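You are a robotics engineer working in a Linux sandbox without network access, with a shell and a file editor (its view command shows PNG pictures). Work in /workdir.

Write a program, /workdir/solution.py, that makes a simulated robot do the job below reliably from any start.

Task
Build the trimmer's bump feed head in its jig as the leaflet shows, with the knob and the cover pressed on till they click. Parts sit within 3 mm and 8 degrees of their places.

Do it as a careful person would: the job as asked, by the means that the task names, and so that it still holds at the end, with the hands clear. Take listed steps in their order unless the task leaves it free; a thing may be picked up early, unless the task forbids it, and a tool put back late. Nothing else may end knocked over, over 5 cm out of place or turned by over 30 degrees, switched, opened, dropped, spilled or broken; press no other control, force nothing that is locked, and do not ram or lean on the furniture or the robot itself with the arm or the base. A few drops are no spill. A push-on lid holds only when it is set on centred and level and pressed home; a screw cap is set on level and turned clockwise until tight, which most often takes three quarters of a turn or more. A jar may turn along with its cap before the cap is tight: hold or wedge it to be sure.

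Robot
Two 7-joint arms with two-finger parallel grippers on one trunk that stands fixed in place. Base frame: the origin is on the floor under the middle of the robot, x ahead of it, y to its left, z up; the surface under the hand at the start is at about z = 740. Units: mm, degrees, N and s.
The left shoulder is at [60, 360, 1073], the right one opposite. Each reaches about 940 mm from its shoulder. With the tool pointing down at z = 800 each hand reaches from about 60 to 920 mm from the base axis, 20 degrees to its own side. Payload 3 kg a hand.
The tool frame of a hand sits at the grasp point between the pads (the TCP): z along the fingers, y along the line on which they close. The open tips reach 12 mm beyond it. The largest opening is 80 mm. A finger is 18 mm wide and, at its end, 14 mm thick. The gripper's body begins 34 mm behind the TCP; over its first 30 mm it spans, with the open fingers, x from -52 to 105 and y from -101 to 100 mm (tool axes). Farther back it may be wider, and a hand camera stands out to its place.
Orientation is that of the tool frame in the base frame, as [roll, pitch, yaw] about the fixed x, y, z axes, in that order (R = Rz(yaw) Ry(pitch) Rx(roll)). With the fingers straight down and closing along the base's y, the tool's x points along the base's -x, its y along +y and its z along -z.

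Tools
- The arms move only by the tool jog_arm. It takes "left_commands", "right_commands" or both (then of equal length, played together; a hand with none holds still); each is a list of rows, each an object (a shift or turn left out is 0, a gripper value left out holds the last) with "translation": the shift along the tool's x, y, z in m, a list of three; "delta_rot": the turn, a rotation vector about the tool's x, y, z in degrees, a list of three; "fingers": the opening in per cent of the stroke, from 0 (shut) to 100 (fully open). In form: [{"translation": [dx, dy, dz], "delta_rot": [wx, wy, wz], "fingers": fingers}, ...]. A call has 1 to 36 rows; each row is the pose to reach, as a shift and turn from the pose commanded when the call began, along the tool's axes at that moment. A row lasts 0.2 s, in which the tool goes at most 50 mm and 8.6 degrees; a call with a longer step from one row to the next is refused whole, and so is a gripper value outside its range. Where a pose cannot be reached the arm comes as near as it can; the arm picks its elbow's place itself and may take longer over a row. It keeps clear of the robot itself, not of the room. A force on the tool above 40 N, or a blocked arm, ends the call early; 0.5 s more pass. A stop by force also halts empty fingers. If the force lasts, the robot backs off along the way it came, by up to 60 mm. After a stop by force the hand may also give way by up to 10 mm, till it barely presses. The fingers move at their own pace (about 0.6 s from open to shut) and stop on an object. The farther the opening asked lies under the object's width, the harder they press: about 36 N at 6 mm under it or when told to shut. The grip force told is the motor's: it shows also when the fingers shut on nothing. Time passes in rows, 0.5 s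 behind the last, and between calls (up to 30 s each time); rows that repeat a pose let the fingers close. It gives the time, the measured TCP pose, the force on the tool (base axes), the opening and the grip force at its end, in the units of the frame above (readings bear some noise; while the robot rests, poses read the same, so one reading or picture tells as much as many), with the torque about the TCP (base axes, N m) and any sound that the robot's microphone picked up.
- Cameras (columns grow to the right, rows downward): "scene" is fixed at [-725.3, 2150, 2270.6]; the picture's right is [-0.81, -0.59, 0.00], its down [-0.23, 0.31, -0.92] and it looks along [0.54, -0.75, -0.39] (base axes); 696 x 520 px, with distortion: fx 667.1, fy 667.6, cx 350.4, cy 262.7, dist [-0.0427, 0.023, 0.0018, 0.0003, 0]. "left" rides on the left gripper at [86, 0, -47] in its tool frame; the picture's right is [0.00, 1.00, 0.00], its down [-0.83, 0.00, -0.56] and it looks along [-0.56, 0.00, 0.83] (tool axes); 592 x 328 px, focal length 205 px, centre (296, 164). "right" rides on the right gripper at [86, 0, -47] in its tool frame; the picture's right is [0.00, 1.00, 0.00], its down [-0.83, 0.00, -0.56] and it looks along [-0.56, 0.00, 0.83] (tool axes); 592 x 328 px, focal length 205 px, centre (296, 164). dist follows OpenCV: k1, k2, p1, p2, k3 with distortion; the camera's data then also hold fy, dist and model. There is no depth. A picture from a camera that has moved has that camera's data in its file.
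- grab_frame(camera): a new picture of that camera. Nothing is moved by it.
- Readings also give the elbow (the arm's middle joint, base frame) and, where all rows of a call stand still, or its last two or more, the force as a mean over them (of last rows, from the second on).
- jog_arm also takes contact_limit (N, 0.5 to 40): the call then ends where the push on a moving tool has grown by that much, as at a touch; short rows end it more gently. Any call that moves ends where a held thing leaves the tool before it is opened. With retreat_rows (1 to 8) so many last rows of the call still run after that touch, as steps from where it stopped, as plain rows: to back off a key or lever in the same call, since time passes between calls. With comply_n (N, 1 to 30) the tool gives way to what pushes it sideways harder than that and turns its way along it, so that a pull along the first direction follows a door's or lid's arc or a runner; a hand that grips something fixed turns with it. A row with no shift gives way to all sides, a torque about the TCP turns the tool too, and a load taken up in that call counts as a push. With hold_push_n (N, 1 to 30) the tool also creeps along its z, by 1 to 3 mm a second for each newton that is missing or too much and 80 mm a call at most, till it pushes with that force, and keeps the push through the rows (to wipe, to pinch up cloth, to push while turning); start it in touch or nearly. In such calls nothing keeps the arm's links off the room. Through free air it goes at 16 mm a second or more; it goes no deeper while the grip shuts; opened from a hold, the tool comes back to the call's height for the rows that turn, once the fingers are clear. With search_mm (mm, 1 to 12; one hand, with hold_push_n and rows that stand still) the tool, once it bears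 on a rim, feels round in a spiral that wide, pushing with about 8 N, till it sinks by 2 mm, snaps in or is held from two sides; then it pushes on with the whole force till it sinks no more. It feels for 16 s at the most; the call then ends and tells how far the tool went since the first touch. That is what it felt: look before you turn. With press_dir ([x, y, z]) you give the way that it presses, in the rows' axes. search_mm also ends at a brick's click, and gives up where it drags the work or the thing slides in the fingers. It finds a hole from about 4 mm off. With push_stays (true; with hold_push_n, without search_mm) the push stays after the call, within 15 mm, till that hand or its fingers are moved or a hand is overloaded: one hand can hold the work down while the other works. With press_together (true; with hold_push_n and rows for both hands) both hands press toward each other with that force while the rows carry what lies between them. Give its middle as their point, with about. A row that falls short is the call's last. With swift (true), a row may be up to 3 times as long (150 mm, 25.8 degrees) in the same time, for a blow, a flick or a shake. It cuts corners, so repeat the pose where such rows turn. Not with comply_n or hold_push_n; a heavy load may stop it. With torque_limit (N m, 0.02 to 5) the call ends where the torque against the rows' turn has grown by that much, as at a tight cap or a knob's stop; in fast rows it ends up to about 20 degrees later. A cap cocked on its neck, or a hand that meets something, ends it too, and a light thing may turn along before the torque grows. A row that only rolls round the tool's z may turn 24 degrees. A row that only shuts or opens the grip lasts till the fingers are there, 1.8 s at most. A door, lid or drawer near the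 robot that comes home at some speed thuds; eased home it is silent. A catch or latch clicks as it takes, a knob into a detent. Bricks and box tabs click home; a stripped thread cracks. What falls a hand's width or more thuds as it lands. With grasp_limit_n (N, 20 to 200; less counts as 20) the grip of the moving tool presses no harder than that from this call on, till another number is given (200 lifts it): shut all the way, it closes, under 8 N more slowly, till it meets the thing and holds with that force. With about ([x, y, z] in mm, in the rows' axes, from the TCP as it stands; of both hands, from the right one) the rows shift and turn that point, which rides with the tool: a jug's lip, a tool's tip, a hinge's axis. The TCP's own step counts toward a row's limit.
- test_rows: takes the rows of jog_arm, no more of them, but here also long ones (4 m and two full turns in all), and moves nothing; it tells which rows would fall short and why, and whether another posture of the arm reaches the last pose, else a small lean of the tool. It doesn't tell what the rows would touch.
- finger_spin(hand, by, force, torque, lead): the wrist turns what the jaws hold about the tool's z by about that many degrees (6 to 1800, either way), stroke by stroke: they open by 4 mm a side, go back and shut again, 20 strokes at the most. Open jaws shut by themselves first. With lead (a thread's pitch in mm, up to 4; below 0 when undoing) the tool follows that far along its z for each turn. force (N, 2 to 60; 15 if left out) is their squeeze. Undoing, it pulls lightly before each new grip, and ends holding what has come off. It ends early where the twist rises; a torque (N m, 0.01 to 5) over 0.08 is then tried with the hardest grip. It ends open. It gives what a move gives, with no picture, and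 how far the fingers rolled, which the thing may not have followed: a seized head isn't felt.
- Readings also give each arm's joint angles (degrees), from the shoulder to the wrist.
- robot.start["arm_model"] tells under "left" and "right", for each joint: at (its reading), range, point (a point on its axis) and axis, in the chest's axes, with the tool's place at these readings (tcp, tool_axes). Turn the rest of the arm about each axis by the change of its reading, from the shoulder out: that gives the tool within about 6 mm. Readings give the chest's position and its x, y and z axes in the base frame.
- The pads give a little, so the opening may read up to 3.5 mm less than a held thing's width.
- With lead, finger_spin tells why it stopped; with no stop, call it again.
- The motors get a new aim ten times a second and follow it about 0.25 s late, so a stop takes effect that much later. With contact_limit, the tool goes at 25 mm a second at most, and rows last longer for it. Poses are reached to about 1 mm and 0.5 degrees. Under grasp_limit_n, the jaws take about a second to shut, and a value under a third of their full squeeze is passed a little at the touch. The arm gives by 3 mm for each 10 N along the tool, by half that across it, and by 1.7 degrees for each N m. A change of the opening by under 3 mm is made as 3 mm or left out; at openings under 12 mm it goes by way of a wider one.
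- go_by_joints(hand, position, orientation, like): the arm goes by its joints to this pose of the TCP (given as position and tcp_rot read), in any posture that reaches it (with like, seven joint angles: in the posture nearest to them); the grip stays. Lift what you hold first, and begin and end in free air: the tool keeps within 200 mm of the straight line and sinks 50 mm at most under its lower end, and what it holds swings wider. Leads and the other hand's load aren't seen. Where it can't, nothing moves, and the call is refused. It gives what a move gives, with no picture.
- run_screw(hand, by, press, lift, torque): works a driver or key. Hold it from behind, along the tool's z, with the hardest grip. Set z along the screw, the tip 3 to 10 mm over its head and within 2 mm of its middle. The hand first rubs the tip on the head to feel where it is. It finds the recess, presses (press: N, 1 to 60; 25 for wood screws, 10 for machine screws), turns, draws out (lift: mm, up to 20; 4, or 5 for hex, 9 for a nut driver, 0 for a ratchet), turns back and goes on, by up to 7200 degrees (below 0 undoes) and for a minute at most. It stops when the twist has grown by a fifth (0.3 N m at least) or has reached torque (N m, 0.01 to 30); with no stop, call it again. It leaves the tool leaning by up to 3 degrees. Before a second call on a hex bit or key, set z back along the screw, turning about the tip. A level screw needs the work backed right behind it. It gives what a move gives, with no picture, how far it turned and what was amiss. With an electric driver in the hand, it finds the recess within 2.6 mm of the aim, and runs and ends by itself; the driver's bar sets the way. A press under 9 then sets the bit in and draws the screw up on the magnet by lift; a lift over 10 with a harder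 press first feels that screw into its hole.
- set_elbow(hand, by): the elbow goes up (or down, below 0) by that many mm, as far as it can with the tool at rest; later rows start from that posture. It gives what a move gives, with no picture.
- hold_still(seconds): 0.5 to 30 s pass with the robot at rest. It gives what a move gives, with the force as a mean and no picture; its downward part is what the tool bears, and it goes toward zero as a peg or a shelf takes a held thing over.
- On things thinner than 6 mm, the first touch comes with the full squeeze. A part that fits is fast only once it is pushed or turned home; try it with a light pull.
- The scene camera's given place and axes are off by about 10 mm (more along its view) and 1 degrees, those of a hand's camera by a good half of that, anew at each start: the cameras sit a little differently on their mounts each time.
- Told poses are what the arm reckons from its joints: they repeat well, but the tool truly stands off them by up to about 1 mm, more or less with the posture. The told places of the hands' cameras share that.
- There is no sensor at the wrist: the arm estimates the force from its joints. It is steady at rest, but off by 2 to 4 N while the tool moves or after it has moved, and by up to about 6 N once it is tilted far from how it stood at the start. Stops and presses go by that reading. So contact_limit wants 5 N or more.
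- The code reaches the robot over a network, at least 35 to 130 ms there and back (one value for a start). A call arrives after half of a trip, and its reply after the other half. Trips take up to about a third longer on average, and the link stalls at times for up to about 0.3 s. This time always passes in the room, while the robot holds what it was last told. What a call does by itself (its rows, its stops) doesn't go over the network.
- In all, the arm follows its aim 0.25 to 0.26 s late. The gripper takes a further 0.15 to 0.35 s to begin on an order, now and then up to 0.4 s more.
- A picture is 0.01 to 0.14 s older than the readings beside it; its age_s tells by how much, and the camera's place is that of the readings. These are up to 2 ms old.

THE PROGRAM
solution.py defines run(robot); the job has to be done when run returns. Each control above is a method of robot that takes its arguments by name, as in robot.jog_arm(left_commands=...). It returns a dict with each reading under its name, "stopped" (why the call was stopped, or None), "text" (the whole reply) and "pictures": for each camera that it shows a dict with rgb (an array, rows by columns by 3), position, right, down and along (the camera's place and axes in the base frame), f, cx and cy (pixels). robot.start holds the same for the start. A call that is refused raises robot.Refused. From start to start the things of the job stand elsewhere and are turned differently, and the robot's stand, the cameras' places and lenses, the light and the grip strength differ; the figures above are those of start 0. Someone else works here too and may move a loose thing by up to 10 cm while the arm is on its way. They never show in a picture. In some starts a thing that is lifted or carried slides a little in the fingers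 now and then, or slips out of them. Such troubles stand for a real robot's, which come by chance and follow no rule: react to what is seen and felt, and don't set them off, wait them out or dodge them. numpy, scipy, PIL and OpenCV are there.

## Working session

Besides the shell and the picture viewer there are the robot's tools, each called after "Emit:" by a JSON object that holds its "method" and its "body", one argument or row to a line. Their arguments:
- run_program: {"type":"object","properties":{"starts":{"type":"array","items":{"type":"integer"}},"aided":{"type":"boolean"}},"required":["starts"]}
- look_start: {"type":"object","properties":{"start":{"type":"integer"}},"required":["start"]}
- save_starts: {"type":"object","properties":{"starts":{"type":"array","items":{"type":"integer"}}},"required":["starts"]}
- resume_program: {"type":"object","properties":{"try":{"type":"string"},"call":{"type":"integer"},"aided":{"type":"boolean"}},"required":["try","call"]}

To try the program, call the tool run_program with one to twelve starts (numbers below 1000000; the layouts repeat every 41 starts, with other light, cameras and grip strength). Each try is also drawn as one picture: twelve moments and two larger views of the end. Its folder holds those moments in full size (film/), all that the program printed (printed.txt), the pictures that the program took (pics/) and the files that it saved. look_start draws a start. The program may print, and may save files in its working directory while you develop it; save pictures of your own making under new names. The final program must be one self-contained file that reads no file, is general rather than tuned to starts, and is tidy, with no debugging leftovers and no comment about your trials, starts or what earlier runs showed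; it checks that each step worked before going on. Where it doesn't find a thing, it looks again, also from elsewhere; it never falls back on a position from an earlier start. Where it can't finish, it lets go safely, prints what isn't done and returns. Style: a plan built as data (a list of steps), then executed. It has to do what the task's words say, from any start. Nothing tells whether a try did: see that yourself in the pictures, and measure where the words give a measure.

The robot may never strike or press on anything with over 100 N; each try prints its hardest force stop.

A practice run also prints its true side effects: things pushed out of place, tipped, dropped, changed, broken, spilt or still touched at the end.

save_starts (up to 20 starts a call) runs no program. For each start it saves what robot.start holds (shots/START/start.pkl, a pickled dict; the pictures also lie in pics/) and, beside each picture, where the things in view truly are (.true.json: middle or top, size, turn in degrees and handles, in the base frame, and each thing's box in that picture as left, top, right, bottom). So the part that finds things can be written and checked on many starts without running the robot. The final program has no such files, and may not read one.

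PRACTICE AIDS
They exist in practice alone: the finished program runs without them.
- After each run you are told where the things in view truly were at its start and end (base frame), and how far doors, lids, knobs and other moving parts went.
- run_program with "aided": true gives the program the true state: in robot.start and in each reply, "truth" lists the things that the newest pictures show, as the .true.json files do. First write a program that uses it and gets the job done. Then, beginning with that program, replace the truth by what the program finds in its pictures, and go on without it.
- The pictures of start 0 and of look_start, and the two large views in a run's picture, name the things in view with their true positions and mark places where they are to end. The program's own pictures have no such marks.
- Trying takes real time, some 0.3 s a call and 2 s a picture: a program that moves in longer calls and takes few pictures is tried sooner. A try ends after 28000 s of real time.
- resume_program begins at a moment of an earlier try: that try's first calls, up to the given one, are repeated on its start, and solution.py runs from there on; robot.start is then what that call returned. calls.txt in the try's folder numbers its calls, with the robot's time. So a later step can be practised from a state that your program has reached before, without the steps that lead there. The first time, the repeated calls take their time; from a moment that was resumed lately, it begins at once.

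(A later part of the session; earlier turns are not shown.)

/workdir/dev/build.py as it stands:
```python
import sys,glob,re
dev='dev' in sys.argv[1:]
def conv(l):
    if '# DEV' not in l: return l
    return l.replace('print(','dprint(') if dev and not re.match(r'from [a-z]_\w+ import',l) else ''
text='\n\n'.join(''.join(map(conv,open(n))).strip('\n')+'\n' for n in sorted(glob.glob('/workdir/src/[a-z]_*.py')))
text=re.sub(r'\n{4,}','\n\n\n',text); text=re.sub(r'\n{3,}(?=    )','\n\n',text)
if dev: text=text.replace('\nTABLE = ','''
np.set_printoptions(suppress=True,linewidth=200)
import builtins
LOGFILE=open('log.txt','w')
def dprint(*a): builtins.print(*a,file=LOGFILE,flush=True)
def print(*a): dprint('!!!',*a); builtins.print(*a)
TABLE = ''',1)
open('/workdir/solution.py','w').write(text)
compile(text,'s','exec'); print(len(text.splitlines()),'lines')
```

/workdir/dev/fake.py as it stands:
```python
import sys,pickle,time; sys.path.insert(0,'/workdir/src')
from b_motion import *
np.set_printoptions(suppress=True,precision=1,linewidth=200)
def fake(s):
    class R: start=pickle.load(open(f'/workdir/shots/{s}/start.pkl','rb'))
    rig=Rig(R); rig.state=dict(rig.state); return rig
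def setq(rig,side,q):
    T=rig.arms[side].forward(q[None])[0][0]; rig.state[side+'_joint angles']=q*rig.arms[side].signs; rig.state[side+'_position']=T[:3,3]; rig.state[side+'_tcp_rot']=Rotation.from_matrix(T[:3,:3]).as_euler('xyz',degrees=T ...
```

```bash
cd /workdir/dev; grep -v "peak\|made out\|move " ../runs/032_start2018/log.txt | cut -c1-220; grep -B6 -A3 "STOPPED" ../runs/032_start2020/log.txt | cut -c1-250
```

```text
[0 t0] ===== put the bolt into its socket
kit 1.48 0.45
leaflet 0.42
tries [0.48]
calibrated right [-3.8  3.2  4.7  0.2  0.1  0.3] [645.1 -69.8 740.3] -0.1 0.48
tries [0.52]
calibrated left [-3.7  5.  -2.7 -0.1  0.4 -0.5] [645.  -71.3 739.9] 0.1 0.52
leaflet 0.62
[81 t143] prepared bolt right fit 2.2 tool [-180.    0.  -96.] TRUE-est [-0.8  0.  -0.3] yaw 176.0 tilt 0 (est yaw 24.2 tilt 0.0)
   confirm 1.0 0.76
[87 t156] gripped 11.9 off [ 0.3  0.1 -0.3] TRUE-est [-0.6  0.  -0.3] yaw 176.0 tilt 1 (est yaw 24.2 tilt 0.0)
[91 t162] in hand 0.3 TRUE-est [ 0.2 -0.5 -2. ] yaw 90.0 tilt 0 (est yaw -59.9 tilt 0.0)
housing [0.3 0.1 0. ] 0.2 0.48
[91 t162]     TRUE-est [-0.4 -0.4 -0.2] yaw -90.0 tilt 0 (est yaw 0.2 tilt 0.0)
[93 t167]    sunk 5.4 off [ 0.4 -0.2] TRUE-est [-0.4 -0.9 -1.7] yaw 90.0 tilt 0 (est yaw -59.8 tilt 0.0)
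[94 t172]    felt stopped in row 3 (right hand): it sank and bears again, or is held from two sides; the commanded pos
[95 t173]    sunk 1.8 off [-0.2 -0.1] TRUE-est [ 0.  -1.1 -2.1] yaw 90.0 tilt 0 (est yaw -60.0 tilt 0.5)
[100 t181] pressed 0.5 TRUE-est [-1.4 -0.4 -0.3] yaw 90.0 tilt 0 (est yaw -59.8 tilt 0.0)
[101 t182] ===== put an eyelet into the left slot
[112 t198] prepared eyelet left fit 2.9 tool [-180.   10.  137.] TRUE-est [0.3 1.2 0.1] yaw 47.0 tilt 0 (est yaw 137.2 tilt 0.0)
   confirm 1.0 0.77
[119 t214] gripped 7.7 off [0.6 0.6 0. ] TRUE-est [-0.5  1.2  0.1] yaw 48.0 tilt 1 (est yaw 137.2 tilt 0.0)
[123 t221] in hand 0.8 TRUE-est [0.3 0.2 0.3] yaw -89.0 tilt 1 (est yaw 0.4 tilt 0.1)
housing [-0.8  0.3  0. ] 0.1 0.53
[123 t221]     TRUE-est [-0.2  1.   0.2] yaw -90.0 tilt 0 (est yaw 0.2 tilt 0.0)
[125 t225]    sunk 0.0 off [0.3 0.5] TRUE-est [0.7 0.4 0.1] yaw -90.0 tilt 1 (est yaw -0.1 tilt 0.1)
[130 t233] pressed 0.1 TRUE-est [1.  0.8 0.1] yaw -90.0 tilt 0 (est yaw 0.2 tilt 0.0)
[131 t234] ===== put an eyelet into the right slot
[138 t242] prepared eyelet left fit 4.1 tool [-180.   15.  179.] TRUE-est [0.3 1.  0. ] yaw 90.0 tilt 180 (est yaw -1.2 tilt 0.0)
   confirm 0.0 0.0
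[145 t257] gripped 7.7 off [0.4 0.3 1.7] TRUE-est [ 0.3 -0.   0. ] yaw 89.0 tilt 180 (est yaw -1.3 tilt 0.0)
[149 t261] in hand -1.0 TRUE-est [-0.4  0.6 -3.4] yaw 90.0 tilt 178 (est yaw 0.1 tilt 0.2)
housing [0.4 0.1 0. ] -0.6 0.51
[149 t261]     TRUE-est [0.5 1.  0.2] yaw -91.0 tilt 0 (est yaw -0.4 tilt 0.0)
[151 t265]    sunk 2.9 off [ 0.7 -0.9] TRUE-est [-0.9  1.1 -2.8] yaw 90.0 tilt 178 (est yaw -0.4 tilt 0.5)
[156 t272] pressed -0.7 TRUE-est [-0.2  0.2  0.1] yaw 90.0 tilt 178 (est yaw -0.4 tilt 0.0)
[157 t274] ===== put the spring over the boss
[168 t289] prepared spring right fit 1.4 tool [-180.    0. -164.] TRUE-est [ 0.1  0.2 -0.3] yaw -13.0 tilt 0 (est yaw 1.2 tilt 0.0)
   confirm 0.99 0.86
[174 t302] gripped 24.2 off [-0.4 -0.1  0.4] TRUE-est [-0.9 -0.8 -0.3] yaw -13.0 tilt 0 (est yaw 1.3 tilt 0.0)
[178 t307] in hand 0.0 TRUE-est [ 0.1 -0.4 -0.7] yaw 14.0 tilt 0 (est yaw 20.1 tilt 0.2)
housing [-0.7 -0.3  0. ] -0.6 0.5
[178 t307]     TRUE-est [-0.7 -0.1 -0.2] yaw -90.0 tilt 0 (est yaw -0.4 tilt 0.0)
[180 t312]    sunk -0.5 off [-0.   0.5] TRUE-est [-0.5 -0.6  1.2] yaw 16.0 tilt 0 (est yaw 19.7 tilt 0.1)
[185 t321] pressed 0.6 TRUE-est [-0.7 -0.1 -0.3] yaw 16.0 tilt 0 (est yaw 19.6 tilt 0.0)
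[186 t322] ===== put the spool in
[195 t334] prepared spool left fit 1.1 tool [-174.   11. -150.] TRUE-est [ 0.2  1.4 -0.1] yaw 112.0 tilt 13 (est yaw -0.6 tilt 12.6)
   confirm 0.45
[201 t347] gripped 32.8 off [0.2 0.5 0.3] TRUE-est [ 0.2  0.3 -0.1] yaw 111.0 tilt 13 (est yaw -0.6 tilt 12.6)
[206 t354] in hand [-2.1  0.6  0.3] [-0.  0. -0.] 0.52 TRUE-est [ 0.5  1.  -0.2] yaw -48.0 tilt 0 (est yaw -160.1 tilt 0.1)
housing [-0.2 -0.3  0. ] 0.7 0.55
[206 t354]     TRUE-est [0.6 1.3 0.2] yaw -90.0 tilt 0 (est yaw 0.3 tilt 0.0)
[208 t359]    sunk 3.9 off [-0.5  1.3] TRUE-est [0.7 1.3 0.7] yaw -47.0 tilt 0 (est yaw -159.7 tilt 0.2)
[209 t370]    felt stopped in row 3 (left hand): it sank and bears again, or is held from two sides; the commanded pose
[210 t371]    sunk -0.1 off [-0.   0.2] TRUE-est [0.7 1.3 0.7] yaw -48.0 tilt 0 (est yaw -159.8 tilt 0.4)
[215 t379] pressed 0.4 TRUE-est [-0.4  3.3  0.6] yaw -48.0 tilt 0 (est yaw -159.7 tilt 0.0)
[216 t380] ===== press the knob on
[222 t386] prepared knob left fit 0.9 tool [180. -19.   0.] TRUE-est [-0.2  1.3  0.4] yaw 179.0 tilt 19 (est yaw 0.1 tilt 19.1)
   confirm 0.45
[228 t397] gripped 43.1 off [0.1 0.4 0.2] TRUE-est [-0.2 -0.9  0.3] yaw 179.0 tilt 20 (est yaw 0.1 tilt 19.1)
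[233 t402] in hand [-2.1  0.6  0.7] [0. 0. 0.] 0.33 TRUE-est [0.7 1.7 1.4] yaw -141.0 tilt 1 (est yaw 40.2 tilt 0.3)
housing [0.4 1.  0. ] -0.0 0.5
[233 t402]     TRUE-est [0.3 0.3 0.2] yaw -90.0 tilt 0 (est yaw 0.3 tilt 0.0)
[235 t406]    sunk -0.2 off [ 0.4 -1.3] TRUE-est [0.7 1.7 1.6] yaw -141.0 tilt 0 (est yaw 40.6 tilt 0.2)
[236 t409] pushed -0.9 0 TRUE-est [2.8 0.9 0.4] yaw -141.0 tilt 0 (est yaw 40.3 tilt 0.0)
      HEARD jog_arm ['heard: snap']
[241 t420] pressed 0.8 TRUE-est [ 3.8 -0.1  0.4] yaw -141.0 tilt 1 (est yaw 40.3 tilt 0.0)
[242 t421] ===== press the cover on
[252 t435] prepared cover right fit 2.0 tool [176.  -2.  81.] TRUE-est [-0.7 -0.  -0.6] yaw -39.0 tilt 8 (est yaw 50.9 tilt 8.4)
   confirm 0.45
[258 t446] gripped 52.4 off [ 0.2  0.  -0.2] TRUE-est [ 0.3 -0.1 -0.6] yaw -39.0 tilt 9 (est yaw 50.9 tilt 8.4)
[262 t451] in hand [-0.3 -0.  -0. ] [ 0.  -0.   0.3] 0.43 TRUE-est [-0.1 -0.8 -0. ] yaw 89.0 tilt 0 (est yaw 179.1 tilt 0.2)
housing [1.2 0.  0. ] 0.7 0.43
[262 t451]     TRUE-est [-0.9 -0.1 -0.2] yaw -90.0 tilt 0 (est yaw 0.3 tilt 0.0)
[264 t456]    sunk 2.3 off [-0.2 -0. ] TRUE-est [-1.  -1.1 -0.3] yaw 90.0 tilt 0 (est yaw -179.6 tilt 0.2)
      HEARD jog_arm ['heard: snap']
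[265 t459] pushed -0.5 1 TRUE-est [-0.9 -0.1  1.1] yaw 89.0 tilt 0 (est yaw -179.7 tilt 0.0)
[270 t467] pressed 1.0 TRUE-est [-0.9 -0.1  1.1] yaw 89.0 tilt 0 (est yaw -179.7 tilt 0.0)
[273 t472] end
   confirm 1.0 0.83
[88 t163] gripped 11.8 off [-0.2  0.5  0.2] TRUE-est [ 0.6 -0.1 -0.9] yaw -62.0 tilt 1 (est yaw 28.8 tilt 0.0)
[92 t168] in hand 0.3 TRUE-est [-0.4 -0.2 -1.2] yaw 29.0 tilt 1 (est yaw 119.6 tilt 0.2)
housing [-0.2  0.1  0. ] -0.0 0.52
[92 t168]     TRUE-est [ 0.8  0.1 -0.8] yaw -90.0 tilt 0 (est yaw -0.0 tilt 0.0)
[94 t174]    sunk -0.0 off [ 0.2 -0.3] TRUE-est [-0.4 -0.2 -0.9] yaw 30.0 tilt 1 (est yaw 120.1 tilt 0.2)
      STOPPED jog_arm stopped in row 9 (right hand): the force on the tool passed its limit at 40 N (the readings are from after the stop); the commanded pose is now the measured one
[99 t182] pressed -0.2 TRUE-est [ 0.8  0.1 -0.9] yaw 30.0 tilt 0 (est yaw 120.0 tilt 0.0)
[100 t183] ===== put an eyelet into the left slot
   made out eyelet 0.87 [842.1  92.4 742.6] 90 88 [0.54 0.58 0.87 0.45 0.61] 3
```

```bash
cd /workdir/dev; export OMP_NUM_THREADS=1; (timeout 560 python3 t_grips.py $(seq 0 2 40) > /tmp/g0.txt 2>&1 &  timeout 560 python3 t_grips.py $(seq 1 2 39) > /tmp/g1.txt 2>&1; wait); cat /tmp/g0.txt /tmp/g1.txt | sort -n | grep "TIGHT\|NONE\|Error" | cut -c1-420; cat /tmp/g0.txt /tmp/g1.txt | wc -l
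```

```text
8 bolt rS c15.8 l0 TIGHT3.4>0 r83 @[425 -30 746] rS c8.4 l48>-35 r0 @[425 -30 756] rF c2.1 l0 3s | eyelet lS c10.9 l-25>47 r18 @[445  10 751] lF c1.6 l0 1s
10 bolt rS c9.4 l-26>57 r0 @[ 525 -130  756] rF c2.4 l0 1s | eyelet lS c15.6 l10 TIGHT3.4>10 r90 @[525  90 744] lS c11.3 l50>-29 r11 @[525  90 750] lF c1.7 l0 5s | cover rS c6.3 l-13>-10 r0 @[525 -50 754] rF c1.6 l0 1s
11 eyelet lS c22.0 l-10 TIGHT5.6>-10 r90 @[495 -90 744] lS c11.4 l47>-28 r15 @[495 -90 750] lF c1.6 l0 18s | spring lS c8.8 l48>-28 r15 @[495 -90 756] lF c0.9 l0 1s
19 bolt lF c6.0 l-25 0s | eyelet rS c14.6 l-10 TIGHT2.4>-10 r90 @[575 -30 744] rS c11.6 l50>-29 r11 @[575 -30 750] rF c2.6 l5 6s | eyelet lS c15.5 l-10 TIGHT3.4>-10 r90 @[575 -30 744] lS c12.2 l-28>47 r15 @[575 -30 750] lF c3.9 l-10 6s
20 eyelet rS c16.2 l0 TIGHT1.8>0 r90 @[ 605 -120  758] rS c13.2 l47>-28 r15 @[ 605 -120  764] rF c2.9 l0 8s
21 eyelet rS c18.3 l-10 TIGHT6.6>-10 r0 @[565 -10 749] lF c4.1 l0 9s | spring lS c16.3 l20 TIGHT3.7>20 r90 @[565 -10 752] lS c8.4 l48>-28 r15 @[565 -10 756] lF c0.9 l0 4s | cover rF c6.4 l-25 2s
22 eyelet lS c19.2 l-20>-20 r0 @[838 159 749] lS c38.6 l-20 TIGHT6.5>-20 r0 @[515  50 749] lF c1.6 l0 23s
25 bolt rS c15.9 l-20 TIGHT2.8>-20 r83 @[495  50 746] rS c8.9 l-26>57 r0 @[555  50 756] rF c2.0 l0 3s
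28 eyelet lS c17.3 l10 TIGHT6.1>10 r0 @[485  10 749] lF c1.6 l0 7s
30 eyelet lS c16.5 l20 TIGHT3.5>20 r90 @[495 -60 749] lS c9.2 l47>-25 r18 @[495 -60 751] lF c2.2 l-5 6s | spring lS c9.0 l47>-28 r15 @[495 -60 756] lF c2.0 l-10 2s
31 eyelet lS c14.0 l0 TIGHT1.8>0 r90 @[505  50 744] lS c12.3 l50>-29 r11 @[505  50 750] lF c1.6 l0 6s
33 eyelet lS c14.9 l0 TIGHT2.8>0 r90 @[565  50 744] lS c11.4 l50>-29 r11 @[565  50 750] lF c1.7 l0 5s
34 eyelet rS c20.3 l20>20 r0 @[ 541 -297  744] rS c18.5 l-25>50 r15 @[ 775 -170  750] rF c2.1 l0 15s | eyelet rS c20.5 l-10 TIGHT3.4>-10 r90 @[ 775 -170  744] rS c15.4 l-28>47 r15 @[ 775 -170  750] rF c2.1 l0 9s
36 eyelet lS c16.4 l0 TIGHT4.5>0 r0 @[535  80 749] lF c1.8 l0 4s | spring rS c10.8 l48>-28 r15 @[515   0 756] rF c1.3 l-5 1s
38 eyelet lS c17.8 l0 TIGHT4.5>0 r0 @[485  10 749] lF c1.6 l0 6s
41
```

```bash
cd /workdir && python3 dev/build.py && python3 dev/lint.py; python3 dev/build.py dev
```

```text
1932 lines
1996 lines
```

Emit:
{"method": "run_program", "body": {
  "starts": [2019,2017],
  "aided": true
}}

```text
start 2019: the program ran to its end; ended at 635 s after 366 calls; force stops 0; side effects: none; picture: runs/034_start2019/film.png
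truly, at the start (base frame, mm): arbor bolt middle [644.0, -204.0, 746.0], turned -177.0 degrees; line eyelet middle [753.0, 51.0, 763.0], turned -109.0 degrees; line eyelet middle [643.0, 43.0, 744.0], turned -146.0 degrees; bump spring middle [838.0, -271.0, 767.0], turned -2.0 degrees; wound line spool middle [803.0, 160.0, 772.0], turned -127.0 degrees; bump knob middle [633.0, -24.0, 753.0], turned -80.0 degrees; trimmer head cover middle [756.0, -321.0, 754.0], turned 90.0 degrees; trimmer head housing middle [745.0, -70.0, 776.0], turned -90.0 degrees; trimmer head kit board middle [765.0, -70.0, 758.0], turned -90.0 degrees
truly, at the end (base frame, mm): line eyelet middle [745.0, -115.0, 789.0], turned -89.0 degrees; line eyelet middle [744.0, -27.0, 789.0], turned 91.0 degrees; wound line spool middle [745.0, -71.0, 792.0], turned -146.0 degrees; bump knob middle [745.0, -71.0, 809.0], turned 60.0 degrees; trimmer head cover middle [745.0, -70.0, 799.0], turned 92.0 degrees; orange t-shirt middle [734.0, -472.0, 777.0], its own corners (two of the hem, then the upper outer ends) [[662.0, -471.0, 741.0], [733.0, -458.0, 742.0], [786.0, -561.0, 741.0], [685.0, -398.0, 742.0]], the middle of its top edge [823.0, -483.0, 745.0], 18% lying open; trimmer head housing middle [745.0, -70.0, 776.0], turned -89.0 degrees

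start 2017: the program ran to its end; ended at 542 s after 318 calls; force stops 0; side effects: none; picture: runs/034_start2017/film.png
truly, at the start (base frame, mm): arbor bolt middle [582.0, -159.0, 760.0], turned -134.0 degrees; line eyelet middle [552.0, 30.0, 749.0], turned -88.0 degrees; line eyelet middle [571.0, -52.0, 763.0], turned -132.0 degrees; bump spring middle [512.0, 140.0, 753.0], turned -35.0 degrees; wound line spool middle [690.0, 183.0, 769.0], turned -43.0 degrees; bump knob middle [753.0, -132.0, 767.0], turned -84.0 degrees; trimmer head cover middle [573.0, -247.0, 760.0], turned 93.0 degrees; orange t-shirt middle [634.0, -472.0, 777.0], its own corners (two of the hem, then the upper outer ends) [[562.0, -471.0, 741.0], [633.0, -458.0, 742.0], [686.0, -561.0, 741.0], [585.0, -398.0, 742.0]], the middle of its top edge [723.0, -483.0, 745.0], 18% lying open; trimmer head housing middle [645.0, -70.0, 776.0], turned -90.0 degrees; trimmer head kit board middle [665.0, -70.0, 758.0], turned -90.0 degrees
truly, at the end (base frame, mm): line eyelet middle [645.0, -114.0, 789.0], turned -91.0 degrees; line eyelet middle [645.0, -26.0, 789.0], turned -91.0 degrees; bump spring middle [646.0, -70.0, 783.0], turned -45.0 degrees; wound line spool middle [646.0, -70.0, 792.0], turned 93.0 degrees; bump knob middle [646.0, -70.0, 809.0], turned -65.0 degrees; trimmer head cover middle [645.0, -70.0, 799.0], turned 89.0 degrees; orange t-shirt middle [634.0, -472.0, 777.0], its own corners (two of the hem, then the upper outer ends) [[562.0, -471.0, 741.0], [633.0, -458.0, 742.0], [686.0, -561.0, 741.0], [585.0, -398.0, 742.0]], the middle of its top edge [723.0, -483.0, 745.0], 18% lying open; trimmer head housing middle [645.0, -70.0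, 776.0], turned -91.0 degrees; trimmer head kit board middle [665.0, -70.0, 758.0], turned -90.0 degrees
```

Emit:
{"method": "run_program", "body": {
  "starts": [2021,2022,2023,2024,2025,2026,2027,2028,2029,2030,2031,2032],
  "aided": true
}}

```text
start 2021: the program ran to its end; ended at 531 s after 310 calls; force stops 0; side effects: none; picture: runs/035_start2021/film.png
truly, at the start (base frame, mm): arbor bolt middle [703.0, -190.0, 770.0], turned -37.0 degrees; line eyelet middle [641.0, 42.0, 763.0], turned 37.0 degrees; line eyelet middle [763.0, 158.0, 763.0], turned 10.0 degrees; bump spring middle [521.0, 106.0, 753.0], turned 165.0 degrees; wound line spool middle [700.0, 110.0, 772.0], turned -90.0 degrees; bump knob middle [551.0, -29.0, 763.0], turned 9.0 degrees; trimmer head cover middle [617.0, -247.0, 768.0], turned 170.0 degrees; trimmer head housing middle [645.0, -70.0, 776.0], turned -90.0 degrees; orange t-shirt middle [634.0, -472.0, 777.0], its own corners (two of the hem, then the upper outer ends) [[562.0, -471.0, 741.0], [633.0, -458.0, 742.0], [686.0, -561.0, 741.0], [585.0, -398.0, 742.0]], the middle of its top edge [723.0, -483.0, 745.0], 18% lying open; trimmer head kit board middle [665.0, -70.0, 758.0], turned -90.0 degrees
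truly, at the end (base frame, mm): line eyelet middle [642.0, -25.0, 789.0], turned -90.0 degrees; line eyelet middle [642.0, -113.0, 789.0], turned 90.0 degrees; wound line spool middle [642.0, -70.0, 792.0], turned 168.0 degrees; bump knob middle [642.0, -70.0, 809.0], turned 70.0 degrees; trimmer head cover middle [642.0, -69.0, 799.0], turned 90.0 degrees; orange t-shirt middle [634.0, -472.0, 777.0], its own corners (two of the hem, then the upper outer ends) [[562.0, -471.0, 741.0], [633.0, -458.0, 742.0], [686.0, -561.0, 741.0], [585.0, -398.0, 742.0]], the middle of its top edge [723.0, -483.0, 745.0], 18% lying open; trimmer head housing middle [642.0, -69.0, 776.0], turned -90.0 degrees; trimmer head kit board middle [662.0, -69.0, 758.0], turned -90.0 degrees
To put the spring over the boss, it tries again: the spring does not go in.

start 2022: the program ran to its end; ended at 613 s after 339 calls; force stops 0; side effects: none; picture: runs/035_start2022/film.png
truly, at the start (base frame, mm): arbor bolt middle [750.0, 119.0, 770.0], turned 130.0 degrees; line eyelet middle [652.0, 95.0, 744.0], turned -174.0 degrees; line eyelet middle [666.0, 141.0, 744.0], turned 72.0 degrees; bump spring middle [830.0, -185.0, 767.0], turned 117.0 degrees; wound line spool middle [771.0, 7.0, 772.0], turned 82.0 degrees; bump knob middle [672.0, -274.0, 767.0], turned -169.0 degrees; trimmer head cover middle [795.0, -300.0, 769.0], turned -90.0 degrees; trimmer head housing middle [745.0, -120.0, 776.0], turned -90.0 degrees; trimmer head kit board middle [765.0, -120.0, 758.0], turned -90.0 degrees; orange t-shirt middle [734.0, -522.0, 777.0], its own corners (two of the hem, then the upper outer ends) [[662.0, -521.0, 741.0], [733.0, -508.0, 742.0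], [786.0, -611.0, 741.0], [685.0, -448.0, 742.0]], the middle of its top edge [823.0, -533.0, 745.0], 18% lying open
truly, at the end (base frame, mm): arbor bolt middle [745.0, -120.0, 771.0], turned 90.0 degrees; line eyelet middle [745.0, -164.0, 789.0], turned 89.0 degrees; line eyelet middle [746.0, -76.0, 789.0], turned 90.0 degrees; bump spring middle [746.0, -120.0, 783.0], turned 92.0 degrees; wound line spool middle [746.0, -120.0, 792.0], turned 81.0 degrees; bump knob middle [746.0, -120.0, 809.0], turned -151.0 degrees; trimmer head cover middle [745.0, -120.0, 799.0], turned -90.0 degrees; orange t-shirt middle [734.0, -522.0, 777.0], its own corners (two of the hem, then the upper outer ends) [[662.0, -521.0, 741.0], [733.0, -508.0, 742.0], [786.0, -611.0, 741.0], [685.0, -448.0, 742.0]], the middle of its top edge [823.0, -533.0, 745.0], 18% lying open; trimmer head housing middle [745.0, -120.0, 776.0], turned -90.0 degrees; trimmer head kit board middle [765.0, -120.0, 758.0], turned -90.0 degrees
To put the bolt into its socket, it tries again: the leaflet is not in sight.

start 2023: the program ran to its end; ended at 465 s after 270 calls; force stops 0; side effects: none; picture: runs/035_start2023/film.png
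truly, at the start (base frame, mm): arbor bolt middle [581.0, -11.0, 756.0], turned 153.0 degrees; line eyelet middle [594.0, 114.0, 749.0], turned 35.0 degrees; line eyelet middle [718.0, 157.0, 763.0], turned -48.0 degrees; bump spring middle [798.0, -48.0, 767.0], turned 140.0 degrees; wound line spool middle [587.0, 192.0, 766.0], turned 114.0 degrees; bump knob middle [626.0, -164.0, 767.0], turned -30.0 degrees; trimmer head cover middle [745.0, -150.0, 769.0], turned -90.0 degrees; orange t-shirt middle [684.0, -372.0, 777.0], its own corners (two of the hem, then the upper outer ends) [[613.0, -371.0, 741.0], [683.0, -358.0, 742.0], [736.0, -461.0, 741.0], [635.0, -297.0, 742.0]], the middle of its top edge [773.0, -383.0, 745.0], 18% lying open; trimmer head housing middle [695.0, 30.0, 776.0], turned -90.0 degrees; trimmer head kit board middle [715.0, 30.0, 758.0], turned -90.0 degrees
truly, at the end (base frame, mm): line eyelet middle [695.0, -14.0, 789.0], turned 90.0 degrees; line eyelet middle [695.0, 74.0, 789.0], turned -90.0 degrees; wound line spool middle [696.0, 30.0, 792.0], turned -26.0 degrees; bump knob middle [696.0, 30.0, 809.0], turned 30.0 degrees; trimmer head cover middle [695.0, 30.0, 799.0], turned 90.0 degrees; orange t-shirt middle [684.0, -372.0, 777.0], its own corners (two of the hem, then the upper outer ends) [[613.0, -371.0, 741.0], [683.0, -358.0, 742.0], [736.0, -461.0, 741.0], [635.0, -297.0, 742.0]], the middle of its top edge [773.0, -383.0, 745.0], 18% lying open

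start 2024: the program ran to its end; ended at 508 s after 290 calls; force stops 0; side effects: none; picture: runs/035_start2024/film.png
truly, at the start (base frame, mm): arbor bolt middle [615.0, 147.0, 756.0], turned 150.0 degrees; line eyelet middle [616.0, 210.0, 749.0], turned 121.0 degrees; line eyelet middle [651.0, -70.0, 749.0], turned 62.0 degrees; bump spring middle [902.0, 92.0, 752.0], turned 89.0 degrees; wound line spool middle [800.0, 160.0, 772.0], turned -90.0 degrees; bump knob middle [646.0, 18.0, 761.0], turned -88.0 degrees; trimmer head cover middle [795.0, -200.0, 769.0], turned -90.0 degrees; orange t-shirt middle [734.0, -422.0, 777.0], its own corners (two of the hem, then the upper outer ends) [[663.0, -421.0, 741.0], [733.0, -408.0, 742.0], [786.0, -511.0, 741.0], [685.0, -347.0, 742.0]], the middle of its top edge [823.0, -433.0, 745.0], 18% lying open; trimmer head housing middle [745.0, -20.0, 776.0], turned -90.0 degrees; trimmer head kit board middle [765.0, -20.0, 758.0], turned -90.0 degrees
truly, at the end (base frame, mm): line eyelet middle [745.0, 24.0, 789.0], turned 91.0 degrees; line eyelet middle [746.0, -64.0, 789.0], turned 90.0 degrees; wound line spool middle [746.0, -20.0, 792.0], turned -149.0 degrees; bump knob middle [746.0, -20.0, 809.0], turned 118.0 degrees; trimmer head cover middle [745.0, -20.0, 799.0], turned 91.0 degrees; orange t-shirt middle [734.0, -422.0, 777.0], its own corners (two of the hem, then the upper outer ends) [[663.0, -421.0, 741.0], [733.0, -408.0, 742.0], [786.0, -511.0, 741.0], [685.0, -347.0, 742.0]], the middle of its top edge [823.0, -433.0, 745.0], 18% lying open

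start 2025: the program ran to its end; ended at 455 s after 258 calls; force stops 0; side effects: none; picture: runs/035_start2025/film.png
truly, at the start (base frame, mm): arbor bolt middle [484.0, -178.0, 756.0], turned 6.0 degrees; line eyelet middle [519.0, 73.0, 763.0], turned 38.0 degrees; line eyelet middle [470.0, 92.0, 749.0], turned 57.0 degrees; bump spring middle [525.0, 37.0, 767.0], turned -90.0 degrees; wound line spool middle [610.0, 44.0, 772.0], turned 113.0 degrees; bump knob middle [481.0, -73.0, 753.0], turned -170.0 degrees; trimmer head cover middle [550.0, -281.0, 760.0], turned 104.0 degrees; orange t-shirt middle [584.0, -472.0, 777.0], its own corners (two of the hem, then the upper outer ends) [[512.0, -471.0, 741.0], [583.0, -458.0, 742.0], [636.0, -561.0, 741.0], [535.0, -398.0, 742.0]], the middle of its top edge [673.0, -483.0, 745.0], 18% lying open; trimmer head housing middle [595.0, -70.0, 776.0], turned -90.0 degrees; trimmer head kit board middle [615.0, -70.0, 758.0], turned -90.0 degrees; bump feed head leaflet middle [878.0, -58.0, 873.0], turned -86.0 degrees
truly, at the end (base frame, mm): line eyelet middle [595.0, -114.0, 789.0], turned -90.0 degrees; line eyelet middle [595.0, -27.0, 789.0], turned -90.0 degrees; wound line spool middle [596.0, -70.0, 792.0], turned -87.0 degrees; bump knob middle [596.0, -70.0, 809.0], turned 30.0 degrees; trimmer head cover middle [595.0, -70.0, 799.0], turned 90.0 degrees; orange t-shirt middle [584.0, -472.0, 777.0], its own corners (two of the hem, then the upper outer ends) [[512.0, -471.0, 741.0], [583.0, -458.0, 742.0], [636.0, -561.0, 741.0], [535.0, -398.0, 742.0]], the middle of its top edge [673.0, -483.0, 745.0], 18% lying open; trimmer head housing middle [595.0, -70.0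, 776.0], turned -90.0 degrees; trimmer head kit board middle [615.0, -70.0, 758.0], turned -90.0 degrees

start 2026: the program ran to its end; ended at 645 s after 383 calls; force stops 0; side effects: none; picture: runs/035_start2026/film.png
truly, at the start (base frame, mm): arbor bolt middle [585.0, -183.0, 756.0], turned -90.0 degrees; line eyelet middle [601.0, -41.0, 744.0], turned -175.0 degrees; line eyelet middle [808.0, 129.0, 763.0], turned 148.0 degrees; bump spring middle [772.0, -127.0, 767.0], turned 103.0 degrees; wound line spool middle [747.0, 214.0, 772.0], turned -42.0 degrees; bump knob middle [641.0, -215.0, 767.0], turned -157.0 degrees; trimmer head cover middle [745.0, -200.0, 769.0], turned -90.0 degrees; orange t-shirt middle [684.0, -422.0, 777.0], its own corners (two of the hem, then the upper outer ends) [[613.0, -421.0, 741.0], [683.0, -408.0, 742.0], [736.0, -511.0, 741.0], [635.0, -347.0, 742.0]], the middle of its top edge [773.0, -433.0, 745.0], 18% lying open; trimmer head housing middle [695.0, -20.0, 776.0], turned -90.0 degrees; trimmer head kit board middle [715.0, -20.0, 758.0], turned -90.0 degrees
truly, at the end (base frame, mm): line eyelet middle [695.0, -64.0, 789.0], turned 90.0 degrees; wound line spool middle [695.0, -19.0, 792.0], turned 156.0 degrees; bump knob middle [695.0, -19.0, 809.0], turned 141.0 degrees; trimmer head cover middle [695.0, -20.0, 799.0], turned -89.0 degrees; orange t-shirt middle [684.0, -422.0, 777.0], its own corners (two of the hem, then the upper outer ends) [[613.0, -421.0, 741.0], [683.0, -408.0, 742.0], [736.0, -511.0, 741.0], [635.0, -347.0, 742.0]], the middle of its top edge [773.0, -433.0, 745.0], 18% lying open
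To put the spool in, it tries again: stopped in row 4 (left hand): the held thing left the tool; the commanded pose is now the measured one.

start 2027: the program ran to its end; ended at 676 s after 369 calls; force stops 0; side effects: none; picture: runs/035_start2027/film.png
truly, at the start (base frame, mm): arbor bolt middle [660.0, -74.0, 756.0], turned 37.0 degrees; line eyelet middle [881.0, -68.0, 749.0], turned 94.0 degrees; line eyelet middle [713.0, 245.0, 744.0], turned -122.0 degrees; bump spring middle [839.0, 111.0, 767.0], turned 149.0 degrees; wound line spool middle [770.0, 201.0, 772.0], turned -179.0 degrees; bump knob middle [628.0, 24.0, 753.0], turned 89.0 degrees; trimmer head cover middle [714.0, -180.0, 767.0], turned -152.0 degrees; orange t-shirt middle [734.0, -422.0, 777.0], its own corners (two of the hem, then the upper outer ends) [[662.0, -421.0, 741.0], [733.0, -408.0, 742.0], [786.0, -511.0, 741.0], [685.0, -348.0, 742.0]], the middle of its top edge [823.0, -433.0, 745.0], 18% lying open; trimmer head housing middle [745.0, -20.0, 776.0], turned -90.0 degrees
truly, at the end (base frame, mm): line eyelet middle [743.0, -65.0, 789.0], turned -90.0 degrees; line eyelet middle [744.0, 22.0, 789.0], turned 90.0 degrees; wound line spool middle [745.0, -22.0, 792.0], turned 140.0 degrees; bump knob middle [745.0, -22.0, 809.0], turned 8.0 degrees; trimmer head cover middle [744.0, -22.0, 799.0], turned -90.0 degrees; orange t-shirt middle [734.0, -422.0, 777.0], its own corners (two of the hem, then the upper outer ends) [[662.0, -421.0, 741.0], [733.0, -408.0, 742.0], [786.0, -511.0, 741.0], [685.0, -348.0, 742.0]], the middle of its top edge [823.0, -433.0, 745.0], 18% lying open
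To put an eyelet into the right slot, it tries again: the right arm did not get where it was sent: stopped (right hand): the held thing left the tool; the commanded pose is now the measured one.

start 2028: the program ran to its end; ended at 609 s after 332 calls; force stops 0; side effects: none; picture: runs/035_start2028/film.png
truly, at the start (base frame, mm): arbor bolt middle [836.0, 73.0, 770.0], turned 116.0 degrees; line eyelet middle [691.0, -70.0, 744.0], turned -86.0 degrees; line eyelet middle [695.0, 41.0, 744.0], turned 68.0 degrees; bump spring middle [823.0, 151.0, 767.0], turned 108.0 degrees; wound line spool middle [670.0, 110.0, 758.0], turned -153.0 degrees; bump knob middle [729.0, -209.0, 767.0], turned -132.0 degrees; trimmer head cover middle [845.0, -250.0, 769.0], turned -90.0 degrees
truly, at the end (base frame, mm): line eyelet middle [795.0, -115.0, 789.0], turned -90.0 degrees; wound line spool middle [795.0, -71.0, 792.0], turned 14.0 degrees; bump knob middle [795.0, -71.0, 809.0], turned 34.0 degrees; trimmer head cover middle [795.0, -70.0, 799.0], turned -91.0 degrees; orange t-shirt middle [784.0, -472.0, 777.0], its own corners (two of the hem, then the upper outer ends) [[712.0, -471.0, 741.0], [783.0, -458.0, 742.0], [836.0, -561.0, 741.0], [735.0, -398.0, 742.0]], the middle of its top edge [873.0, -483.0, 745.0], 18% lying open

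start 2029: the program ran to its end; ended at 1340 s after 654 calls; force stops 0; side effects: none; picture: runs/035_start2029/film.png
truly, at the start (base frame, mm): arbor bolt middle [572.0, -148.0, 756.0], turned 19.0 degrees; line eyelet middle [803.0, -143.0, 744.0], turned -11.0 degrees; line eyelet middle [697.0, -75.0, 763.0], turned -105.0 degrees; bump spring middle [658.0, 96.0, 767.0], turned 114.0 degrees; wound line spool middle [641.0, -211.0, 772.0], turned -178.0 degrees; bump knob middle [808.0, 129.0, 761.0], turned 34.0 degrees; trimmer head cover middle [655.0, 200.0, 769.0], turned 90.0 degrees; bump feed head leaflet middle [436.0, 4.0, 873.0], turned 89.0 degrees; trimmer head housing middle [705.0, 20.0, 776.0], turned 90.0 degrees; trimmer head kit board middle [685.0, 20.0, 758.0], turned 90.0 degrees; orange t-shirt middle [715.0, 422.0, 777.0], its own corners (two of the hem, then the upper outer ends) [[787.0, 421.0, 741.0], [717.0, 408.0, 742.0], [664.0, 511.0, 741.0], [765.0, 348.0, 742.0]], the middle of its top edge [627.0, 433.0, 745.0], 18% lying open
truly, at the end (base frame, mm): line eyelet middle [704.0, -24.0, 789.0], turned -91.0 degrees; wound line spool middle [705.0, 20.0, 792.0], turned -100.0 degrees; bump knob middle [705.0, 20.0, 809.0], turned -108.0 degrees; trimmer head cover middle [705.0, 20.0, 799.0], turned 89.0 degrees; orange t-shirt middle [715.0, 422.0, 777.0], its own corners (two of the hem, then the upper outer ends) [[787.0, 421.0, 741.0], [717.0, 408.0, 742.0], [664.0, 511.0, 741.0], [765.0, 348.0, 742.0]], the middle of its top edge [627.0, 433.0, 745.0], 18% lying open
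To put the bolt into its socket, it tries again: the right arm did not get where it was sent: stopped (right hand): the held thing left the tool; the commanded pose is now the measured one.
To put the bolt into its socket, it tries again: the right arm did not get where it was sent: stopped (right hand): the held thing left the tool; the commanded pose is now the measured one.
To put the bolt into its socket, it tries again: the right arm did not get where it was sent: stopped (right hand): the held thing left the tool; the commanded pose is now the measured one.
To put the bolt into its socket, it tries again: the right arm did not get where it was sent: stopped (right hand): the held thing left the tool; the commanded pose is now the measured one.
To put an eyelet into the left slot, it tries again: the eyelet is no longer where it was.

start 2030: the program ran to its end; ended at 520 s after 297 calls; force stops 0; side effects: none; picture: runs/035_start2030/film.png
truly, at the start (base frame, mm): arbor bolt middle [709.0, -87.0, 774.0], turned 27.0 degrees; line eyelet middle [654.0, -45.0, 749.0], turned -50.0 degrees; line eyelet middle [671.0, 66.0, 763.0], turned 30.0 degrees; bump spring middle [896.0, 289.0, 752.0], turned 125.0 degrees; wound line spool middle [614.0, 173.0, 758.0], turned 72.0 degrees; bump knob middle [683.0, -156.0, 767.0], turned -115.0 degrees; trimmer head cover middle [795.0, -150.0, 769.0], turned -90.0 degrees; trimmer head housing middle [745.0, 30.0, 776.0], turned -90.0 degrees; trimmer head kit board middle [765.0, 30.0, 758.0], turned -90.0 degrees; orange t-shirt middle [734.0, -372.0, 777.0], its own corners (two of the hem, then the upper outer ends) [[663.0, -371.0, 741.0], [733.0, -358.0, 742.0], [786.0, -461.0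, 741.0], [685.0, -298.0, 742.0]], the middle of its top edge [823.0, -383.0, 745.0], 18% lying open
truly, at the end (base frame, mm): line eyelet middle [744.0, 74.0, 789.0], turned 91.0 degrees; line eyelet middle [746.0, -14.0, 789.0], turned -89.0 degrees; bump spring middle [745.0, 31.0, 783.0], turned -146.0 degrees; wound line spool middle [745.0, 31.0, 792.0], turned 113.0 degrees; bump knob middle [745.0, 31.0, 809.0], turned 146.0 degrees; trimmer head cover middle [745.0, 30.0, 799.0], turned -89.0 degrees; orange t-shirt middle [734.0, -372.0, 777.0], its own corners (two of the hem, then the upper outer ends) [[663.0, -371.0, 741.0], [733.0, -358.0, 742.0], [786.0, -461.0, 741.0], [685.0, -298.0, 742.0]], the middle of its top edge [823.0, -383.0, 745.0], 18% lying open

start 2031: the program ran to its end; ended at 523 s after 279 calls; force stops 0; side effects: none; picture: runs/035_start2031/film.png
truly, at the start (base frame, mm): arbor bolt middle [697.0, 107.0, 770.0], turned -14.0 degrees; line eyelet middle [825.0, 144.0, 749.0], turned -129.0 degrees; line eyelet middle [808.0, 253.0, 763.0], turned 53.0 degrees; bump spring middle [579.0, -75.0, 753.0], turned 96.0 degrees; wound line spool middle [572.0, 247.0, 758.0], turned -151.0 degrees; bump knob middle [773.0, 167.0, 767.0], turned 2.0 degrees; trimmer head cover middle [745.0, -150.0, 769.0], turned -90.0 degrees; trimmer head housing middle [695.0, 30.0, 776.0], turned -90.0 degrees; trimmer head kit board middle [715.0, 30.0, 758.0], turned -90.0 degrees; orange t-shirt middle [684.0, -372.0, 777.0], its own corners (two of the hem, then the upper outer ends) [[613.0, -371.0, 741.0], [683.0, -358.0, 742.0], [736.0, -461.0, 741.0], [635.0, -298.0, 742.0]], the middle of its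 top edge [773.0, -383.0, 745.0], 18% lying open
truly, at the end (base frame, mm): line eyelet middle [694.0, -14.0, 789.0], turned 89.0 degrees; line eyelet middle [696.0, 74.0, 789.0], turned -91.0 degrees; wound line spool middle [694.0, 30.0, 792.0], turned -169.0 degrees; bump knob middle [694.0, 30.0, 809.0], turned -139.0 degrees; trimmer head cover middle [695.0, 30.0, 799.0], turned -91.0 degrees; orange t-shirt middle [684.0, -372.0, 777.0], its own corners (two of the hem, then the upper outer ends) [[613.0, -371.0, 741.0], [683.0, -358.0, 742.0], [736.0, -461.0, 741.0], [635.0, -298.0, 742.0]], the middle of its top edge [773.0, -383.0, 745.0], 18% lying open

start 2032: the program ran to its end; ended at 472 s after 266 calls; force stops 0; side effects: none; picture: runs/035_start2032/film.png
truly, at the start (base frame, mm): arbor bolt middle [709.0, -111.0, 770.0], turned -123.0 degrees; line eyelet middle [476.0, 86.0, 749.0], turned -142.0 degrees; line eyelet middle [695.0, -165.0, 763.0], turned 73.0 degrees; bump spring middle [480.0, -213.0, 753.0], turned 74.0 degrees; wound line spool middle [685.0, 145.0, 772.0], turned -69.0 degrees; bump knob middle [465.0, -146.0, 753.0], turned 147.0 degrees; trimmer head cover middle [645.0, -250.0, 769.0], turned -90.0 degrees; trimmer head housing middle [595.0, -70.0, 776.0], turned -90.0 degrees; orange t-shirt middle [584.0, -472.0, 777.0], its own corners (two of the hem, then the upper outer ends) [[513.0, -471.0, 741.0], [583.0, -458.0, 742.0], [636.0, -561.0, 741.0], [535.0, -397.0, 742.0]], the middle of its top edge [673.0, -483.0, 745.0], 18% lying open; trimmer head kit board middle [615.0, -70.0, 758.0], turned -90.0 degrees; bump feed head leaflet middle [871.0, -61.0, 873.0], turned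 -92.0 degrees
truly, at the end (base frame, mm): line eyelet middle [595.0, -114.0, 789.0], turned -90.0 degrees; line eyelet middle [596.0, -26.0, 789.0], turned 90.0 degrees; bump spring middle [596.0, -70.0, 783.0], turned 31.0 degrees; wound line spool middle [596.0, -70.0, 792.0], turned -108.0 degrees; bump knob middle [596.0, -70.0, 809.0], turned -33.0 degrees; trimmer head cover middle [595.0, -70.0, 799.0], turned -91.0 degrees; orange t-shirt middle [584.0, -472.0, 777.0], its own corners (two of the hem, then the upper outer ends) [[513.0, -471.0, 741.0], [583.0, -458.0, 742.0], [636.0, -561.0, 741.0], [535.0, -397.0, 742.0]], the middle of its top edge [673.0, -483.0, 745.0], 18% lying open; trimmer head housing middle [595.0, -70.0, 776.0], turned -90.0 degrees; trimmer head kit board middle [615.0, -70.0, 758.0], turned -90.0 degrees
```

```bash
cd /workdir; python3 dev/rep.py 035; sed -n '/===== put the spring/,/===== put the spool/p' runs/035_start2021/log.txt | cut -c1-170 | grep -v "peak\|made out\|move "; head -12 runs/035_start2022/log.txt
```

```text
2021 (12) | bol:r . | eye:l . | eye:l 21 4 | spr:l 8 F 8 AGAIN 8 F 8 AGAIN 8 F 8 AGAIN <the spring does not go in.> spr:l . | spo:l . | kno:l 2 c | cov:r 2 c [310 t531] end
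2022 (13) | <the leaflet is not in sight.> bol:l . | eye:lS(11.7) eye:l 16 18 . | eye:lS(13.9) eye:r . | spr:r . | spo:l 19 F . | kno:r . NOCLICK-1.0 | cov:r . c [339 t613] end
2023 (14) | bol:r . | eye:l . | eye:l(8.4) . | spr:r . | spo:l . | kno:r . c | cov:r 2 NOCLICK-0.4 [270 t465] end
2024 (15) | bol:l . | eye:l . | eye:r(6.0) . | spr:lS(15.1) spr:l . | spo:l . | kno:l . c | cov:r 2 c [290 t508] end
2025 (16) | bol:r . | eye:l . | eye:l . | spr:l . | spo:l . | kno:r . c | cov:r 3 c [258 t455] end
2026 (17) | bol:r 20 20 3 F . | eye:rS(15.4) eye:rS(11.4) eye:rS(9.1) eye:r . | eye:l . | spr:r . | spo:l STOP:held thing lef <stopped in row 4 (left hand): the held thing> spo:l . | kno:r . c | cov:r 3 c [383 t645] end
2027 (18) | bol:r 3 F 2 P-1.8 | eye:lS(11.5) eye:l 16 . | eye:rS(20.8) THUD STOP:held thing lef <the right arm did not get where it was sent:> eye:rS(10.8) eye:r . P-1.6 | spr:l . | spo:l . | kno:l . c | cov:r 2 c [369 t676] end
2028 (19) | bol:l(6.1) . | eye:rS(11.8) eye:r . | eye:lS(17.3) eye:lS(12.1) eye:r . | spr:l . | spo:l . | kno:r . c **BAD[-0.2, -3.2, -0.5],-36,0** | cov:r 2 c [332 t609] end
2029 (20) | bol:r STOP:held thing lef <the right arm did not get where it was sent:> bol:rS(17.2) STOP:held thing lef <the right arm did not get where it was sent:> bol:rS(17.9) STOP:held thing lef <the right arm did not get where it was sent:> bol:rD(15.6) bol:rS(20.0) STOP:held thing lef <the right arm did not get where it was sent:> bol:rS(12.0) bol:r . | eye:rS(17.7) <the eyelet is no longer where it was.> eye:rS(17.3) eye:rS(36.4) eye:rS(15.8) eye:r . | SURVEYF eye:r . | spr:l 10 F . | spo:r 4 F . | kno:l . c | cov:l 2 c [654 t1340] end
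2030 (21) | bol:r . | eye:rS(17.8) eye:r . | eye:l . | spr:lS(12.8) spr:l . | spo:l . | kno:r . c | cov:r 3 c [297 t520] end
2031 (22) | bol:l 20 . | eye:l . | eye:lS(21.9) eye:l . | spr:r . | spo:l . | kno:l 11 F . c **BAD[0.5, -2.9, 0.7],-89,0** | cov:r 3 c [279 t523] end
2032 (23) | bol:r . | eye:r . | eye:l . | spr:r . | spo:l . | kno:r . c | cov:r 3 c [266 t472] end
[158 t286] ===== put the spring over the boss
[166 t296] prepared spring left fit 0.9 tool [180.   0. 149.] TRUE-est [-0.6 -1.2 -0. ] yaw 165.0 tilt 0 (est yaw -1.3 tilt 0.0)
   confirm 1.0 0.97
[172 t308] gripped 23.6 off [0.1 0.  0.4] TRUE-est [ 0.4 -0.4 -0. ] yaw 164.0 tilt 0 (est yaw -1.3 tilt 0.0)
[177 t314] in hand -0.3 TRUE-est [ 0.3 -0.2 -8.1] yaw 86.0 tilt 0 (est yaw -79.3 tilt 0.0)
housing [-0.3  0.2  0. ] 0.3 0.48
[177 t314]     TRUE-est [-0.1 -1.4  0.1] yaw -89.0 tilt 0 (est yaw 0.9 tilt 0.0)
[179 t318]    sunk 7.9 off [0.4 0.4] TRUE-est [ 0.4 -1.1 -7.9] yaw 86.0 tilt 0 (est yaw -79.3 tilt 0.1)
[180 t323]    felt stopped in row 3 (left hand): it sank and bears again, or is held from two sides; the commanded pose
[181 t324]    sunk 7.9 off [ 0.6 -0.4] TRUE-est [ 0.7 -0.7 -7.9] yaw 86.0 tilt 1 (est yaw -78.9 tilt 0.6)
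[181 t324] again 7.9
[184 t326] in hand 0.0 TRUE-est [-0.3 -0.8 -7.6] yaw 86.0 tilt 0 (est yaw -78.9 tilt 0.2)
housing [-1.2  0.5  0. ] -1.0 0.47
[184 t326]     TRUE-est [ 0.1 -1.   0.1] yaw -90.0 tilt 0 (est yaw -0.1 tilt 0.0)
[186 t330]    sunk 7.8 off [0.9 0. ] TRUE-est [-0.1 -1.1 -7.8] yaw 85.0 tilt 0 (est yaw -80.2 tilt 0.0)
[187 t336]    felt stopped in row 3 (left hand): it sank and bears again, or is held from two sides; the commanded pose
[188 t337]    sunk 8.1 off [-0.   0.1] TRUE-est [-0.2 -1.2 -8.1] yaw 85.0 tilt 1 (est yaw -80.1 tilt 0.6)
[188 t337] again 8.1
[191 t339] in hand -0.6 TRUE-est [ 0.2 -0.8 -7.8] yaw 85.0 tilt 0 (est yaw -80.1 tilt 0.3)
housing [-1.1  0.6  0. ] 0.1 0.47
[191 t339]     TRUE-est [ 0.1 -1.6  0.1] yaw -90.0 tilt 0 (est yaw 0.0 tilt 0.0)
[193 t343]    sunk 7.7 off [0.5 0.6] TRUE-est [ 0.5 -1.2 -7.7] yaw 85.0 tilt 0 (est yaw -80.1 tilt 0.2)
[194 t349]    felt stopped in row 3 (left hand): it sank and bears again, or is held from two sides; the commanded pose
[195 t350]    sunk 7.9 off [0.4 0.6] TRUE-est [ 0.  -1.2 -7.9] yaw 85.0 tilt 1 (est yaw -79.6 tilt 0.8)
[195 t350] again 7.9
!!! To put the spring over the boss, it tries again: the spring does not go in.
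[202 t360] put down 7.7 TRUE-est [ 2.1 -0.1  0. ] yaw 165.0 tilt 0 (est yaw 0.0 tilt 0.0)
[204 t363] let go TRUE-est [ 2.1 -0.1  0. ] yaw 165.0 tilt 0 (est yaw 0.0 tilt 0.0)
[210 t369] prepared spring left fit 0.9 tool [180.   0.   4.] TRUE-est [ 0.1 -1.8 -0. ] yaw 165.0 tilt 0 (est yaw 4.2 tilt 0.0)
   confirm 1.0 0.9
[216 t382] gripped 23.4 off [-0.2 -0.1 -1. ] TRUE-est [ 0.1  0.2 -0. ] yaw 167.0 tilt 1 (est yaw 4.2 tilt 0.0)
[221 t388] in hand 0.1 TRUE-est [ 0.  -1.  -0.4] yaw -117.0 tilt 1 (est yaw 80.0 tilt 0.1)
housing [-0.7 -0.2  0. ] 0.2 0.52
[221 t388]     TRUE-est [-0.1 -1.4  0.1] yaw -90.0 tilt 0 (est yaw 0.2 tilt 0.0)
[223 t393]    sunk 0.3 off [-0.7 -0.8] TRUE-est [ 0.2 -0.6 -0.3] yaw -117.0 tilt 1 (est yaw 80.5 tilt 0.0)
[228 t401] pressed 0.3 TRUE-est [ 0.9 -1.4 -0. ] yaw -116.0 tilt 0 (est yaw 80.2 tilt 0.0)
[229 t402] ===== put the spool in
[0 t0] ===== put the bolt into its socket
kit 1.26 0.43
leaflet 0.2
!!! To put the bolt into its socket, it tries again: the leaflet is not in sight.
kit 1.17 0.43
leaflet 0.23
tries [0.56]
calibrated right [ 4.7 -7.  10.4  0.2 -0.3  0.2] [ 744.7 -120.6  740.2] 0.0 0.56
tries [0.53]
calibrated left [ 0.7 -4.   9.4  0.2 -0.2 -0.4] [ 745.8 -119.7  740.6] 0.0 0.53
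leaflet 0.32
   peak 0.47 [ 795. -300.  774.]
```

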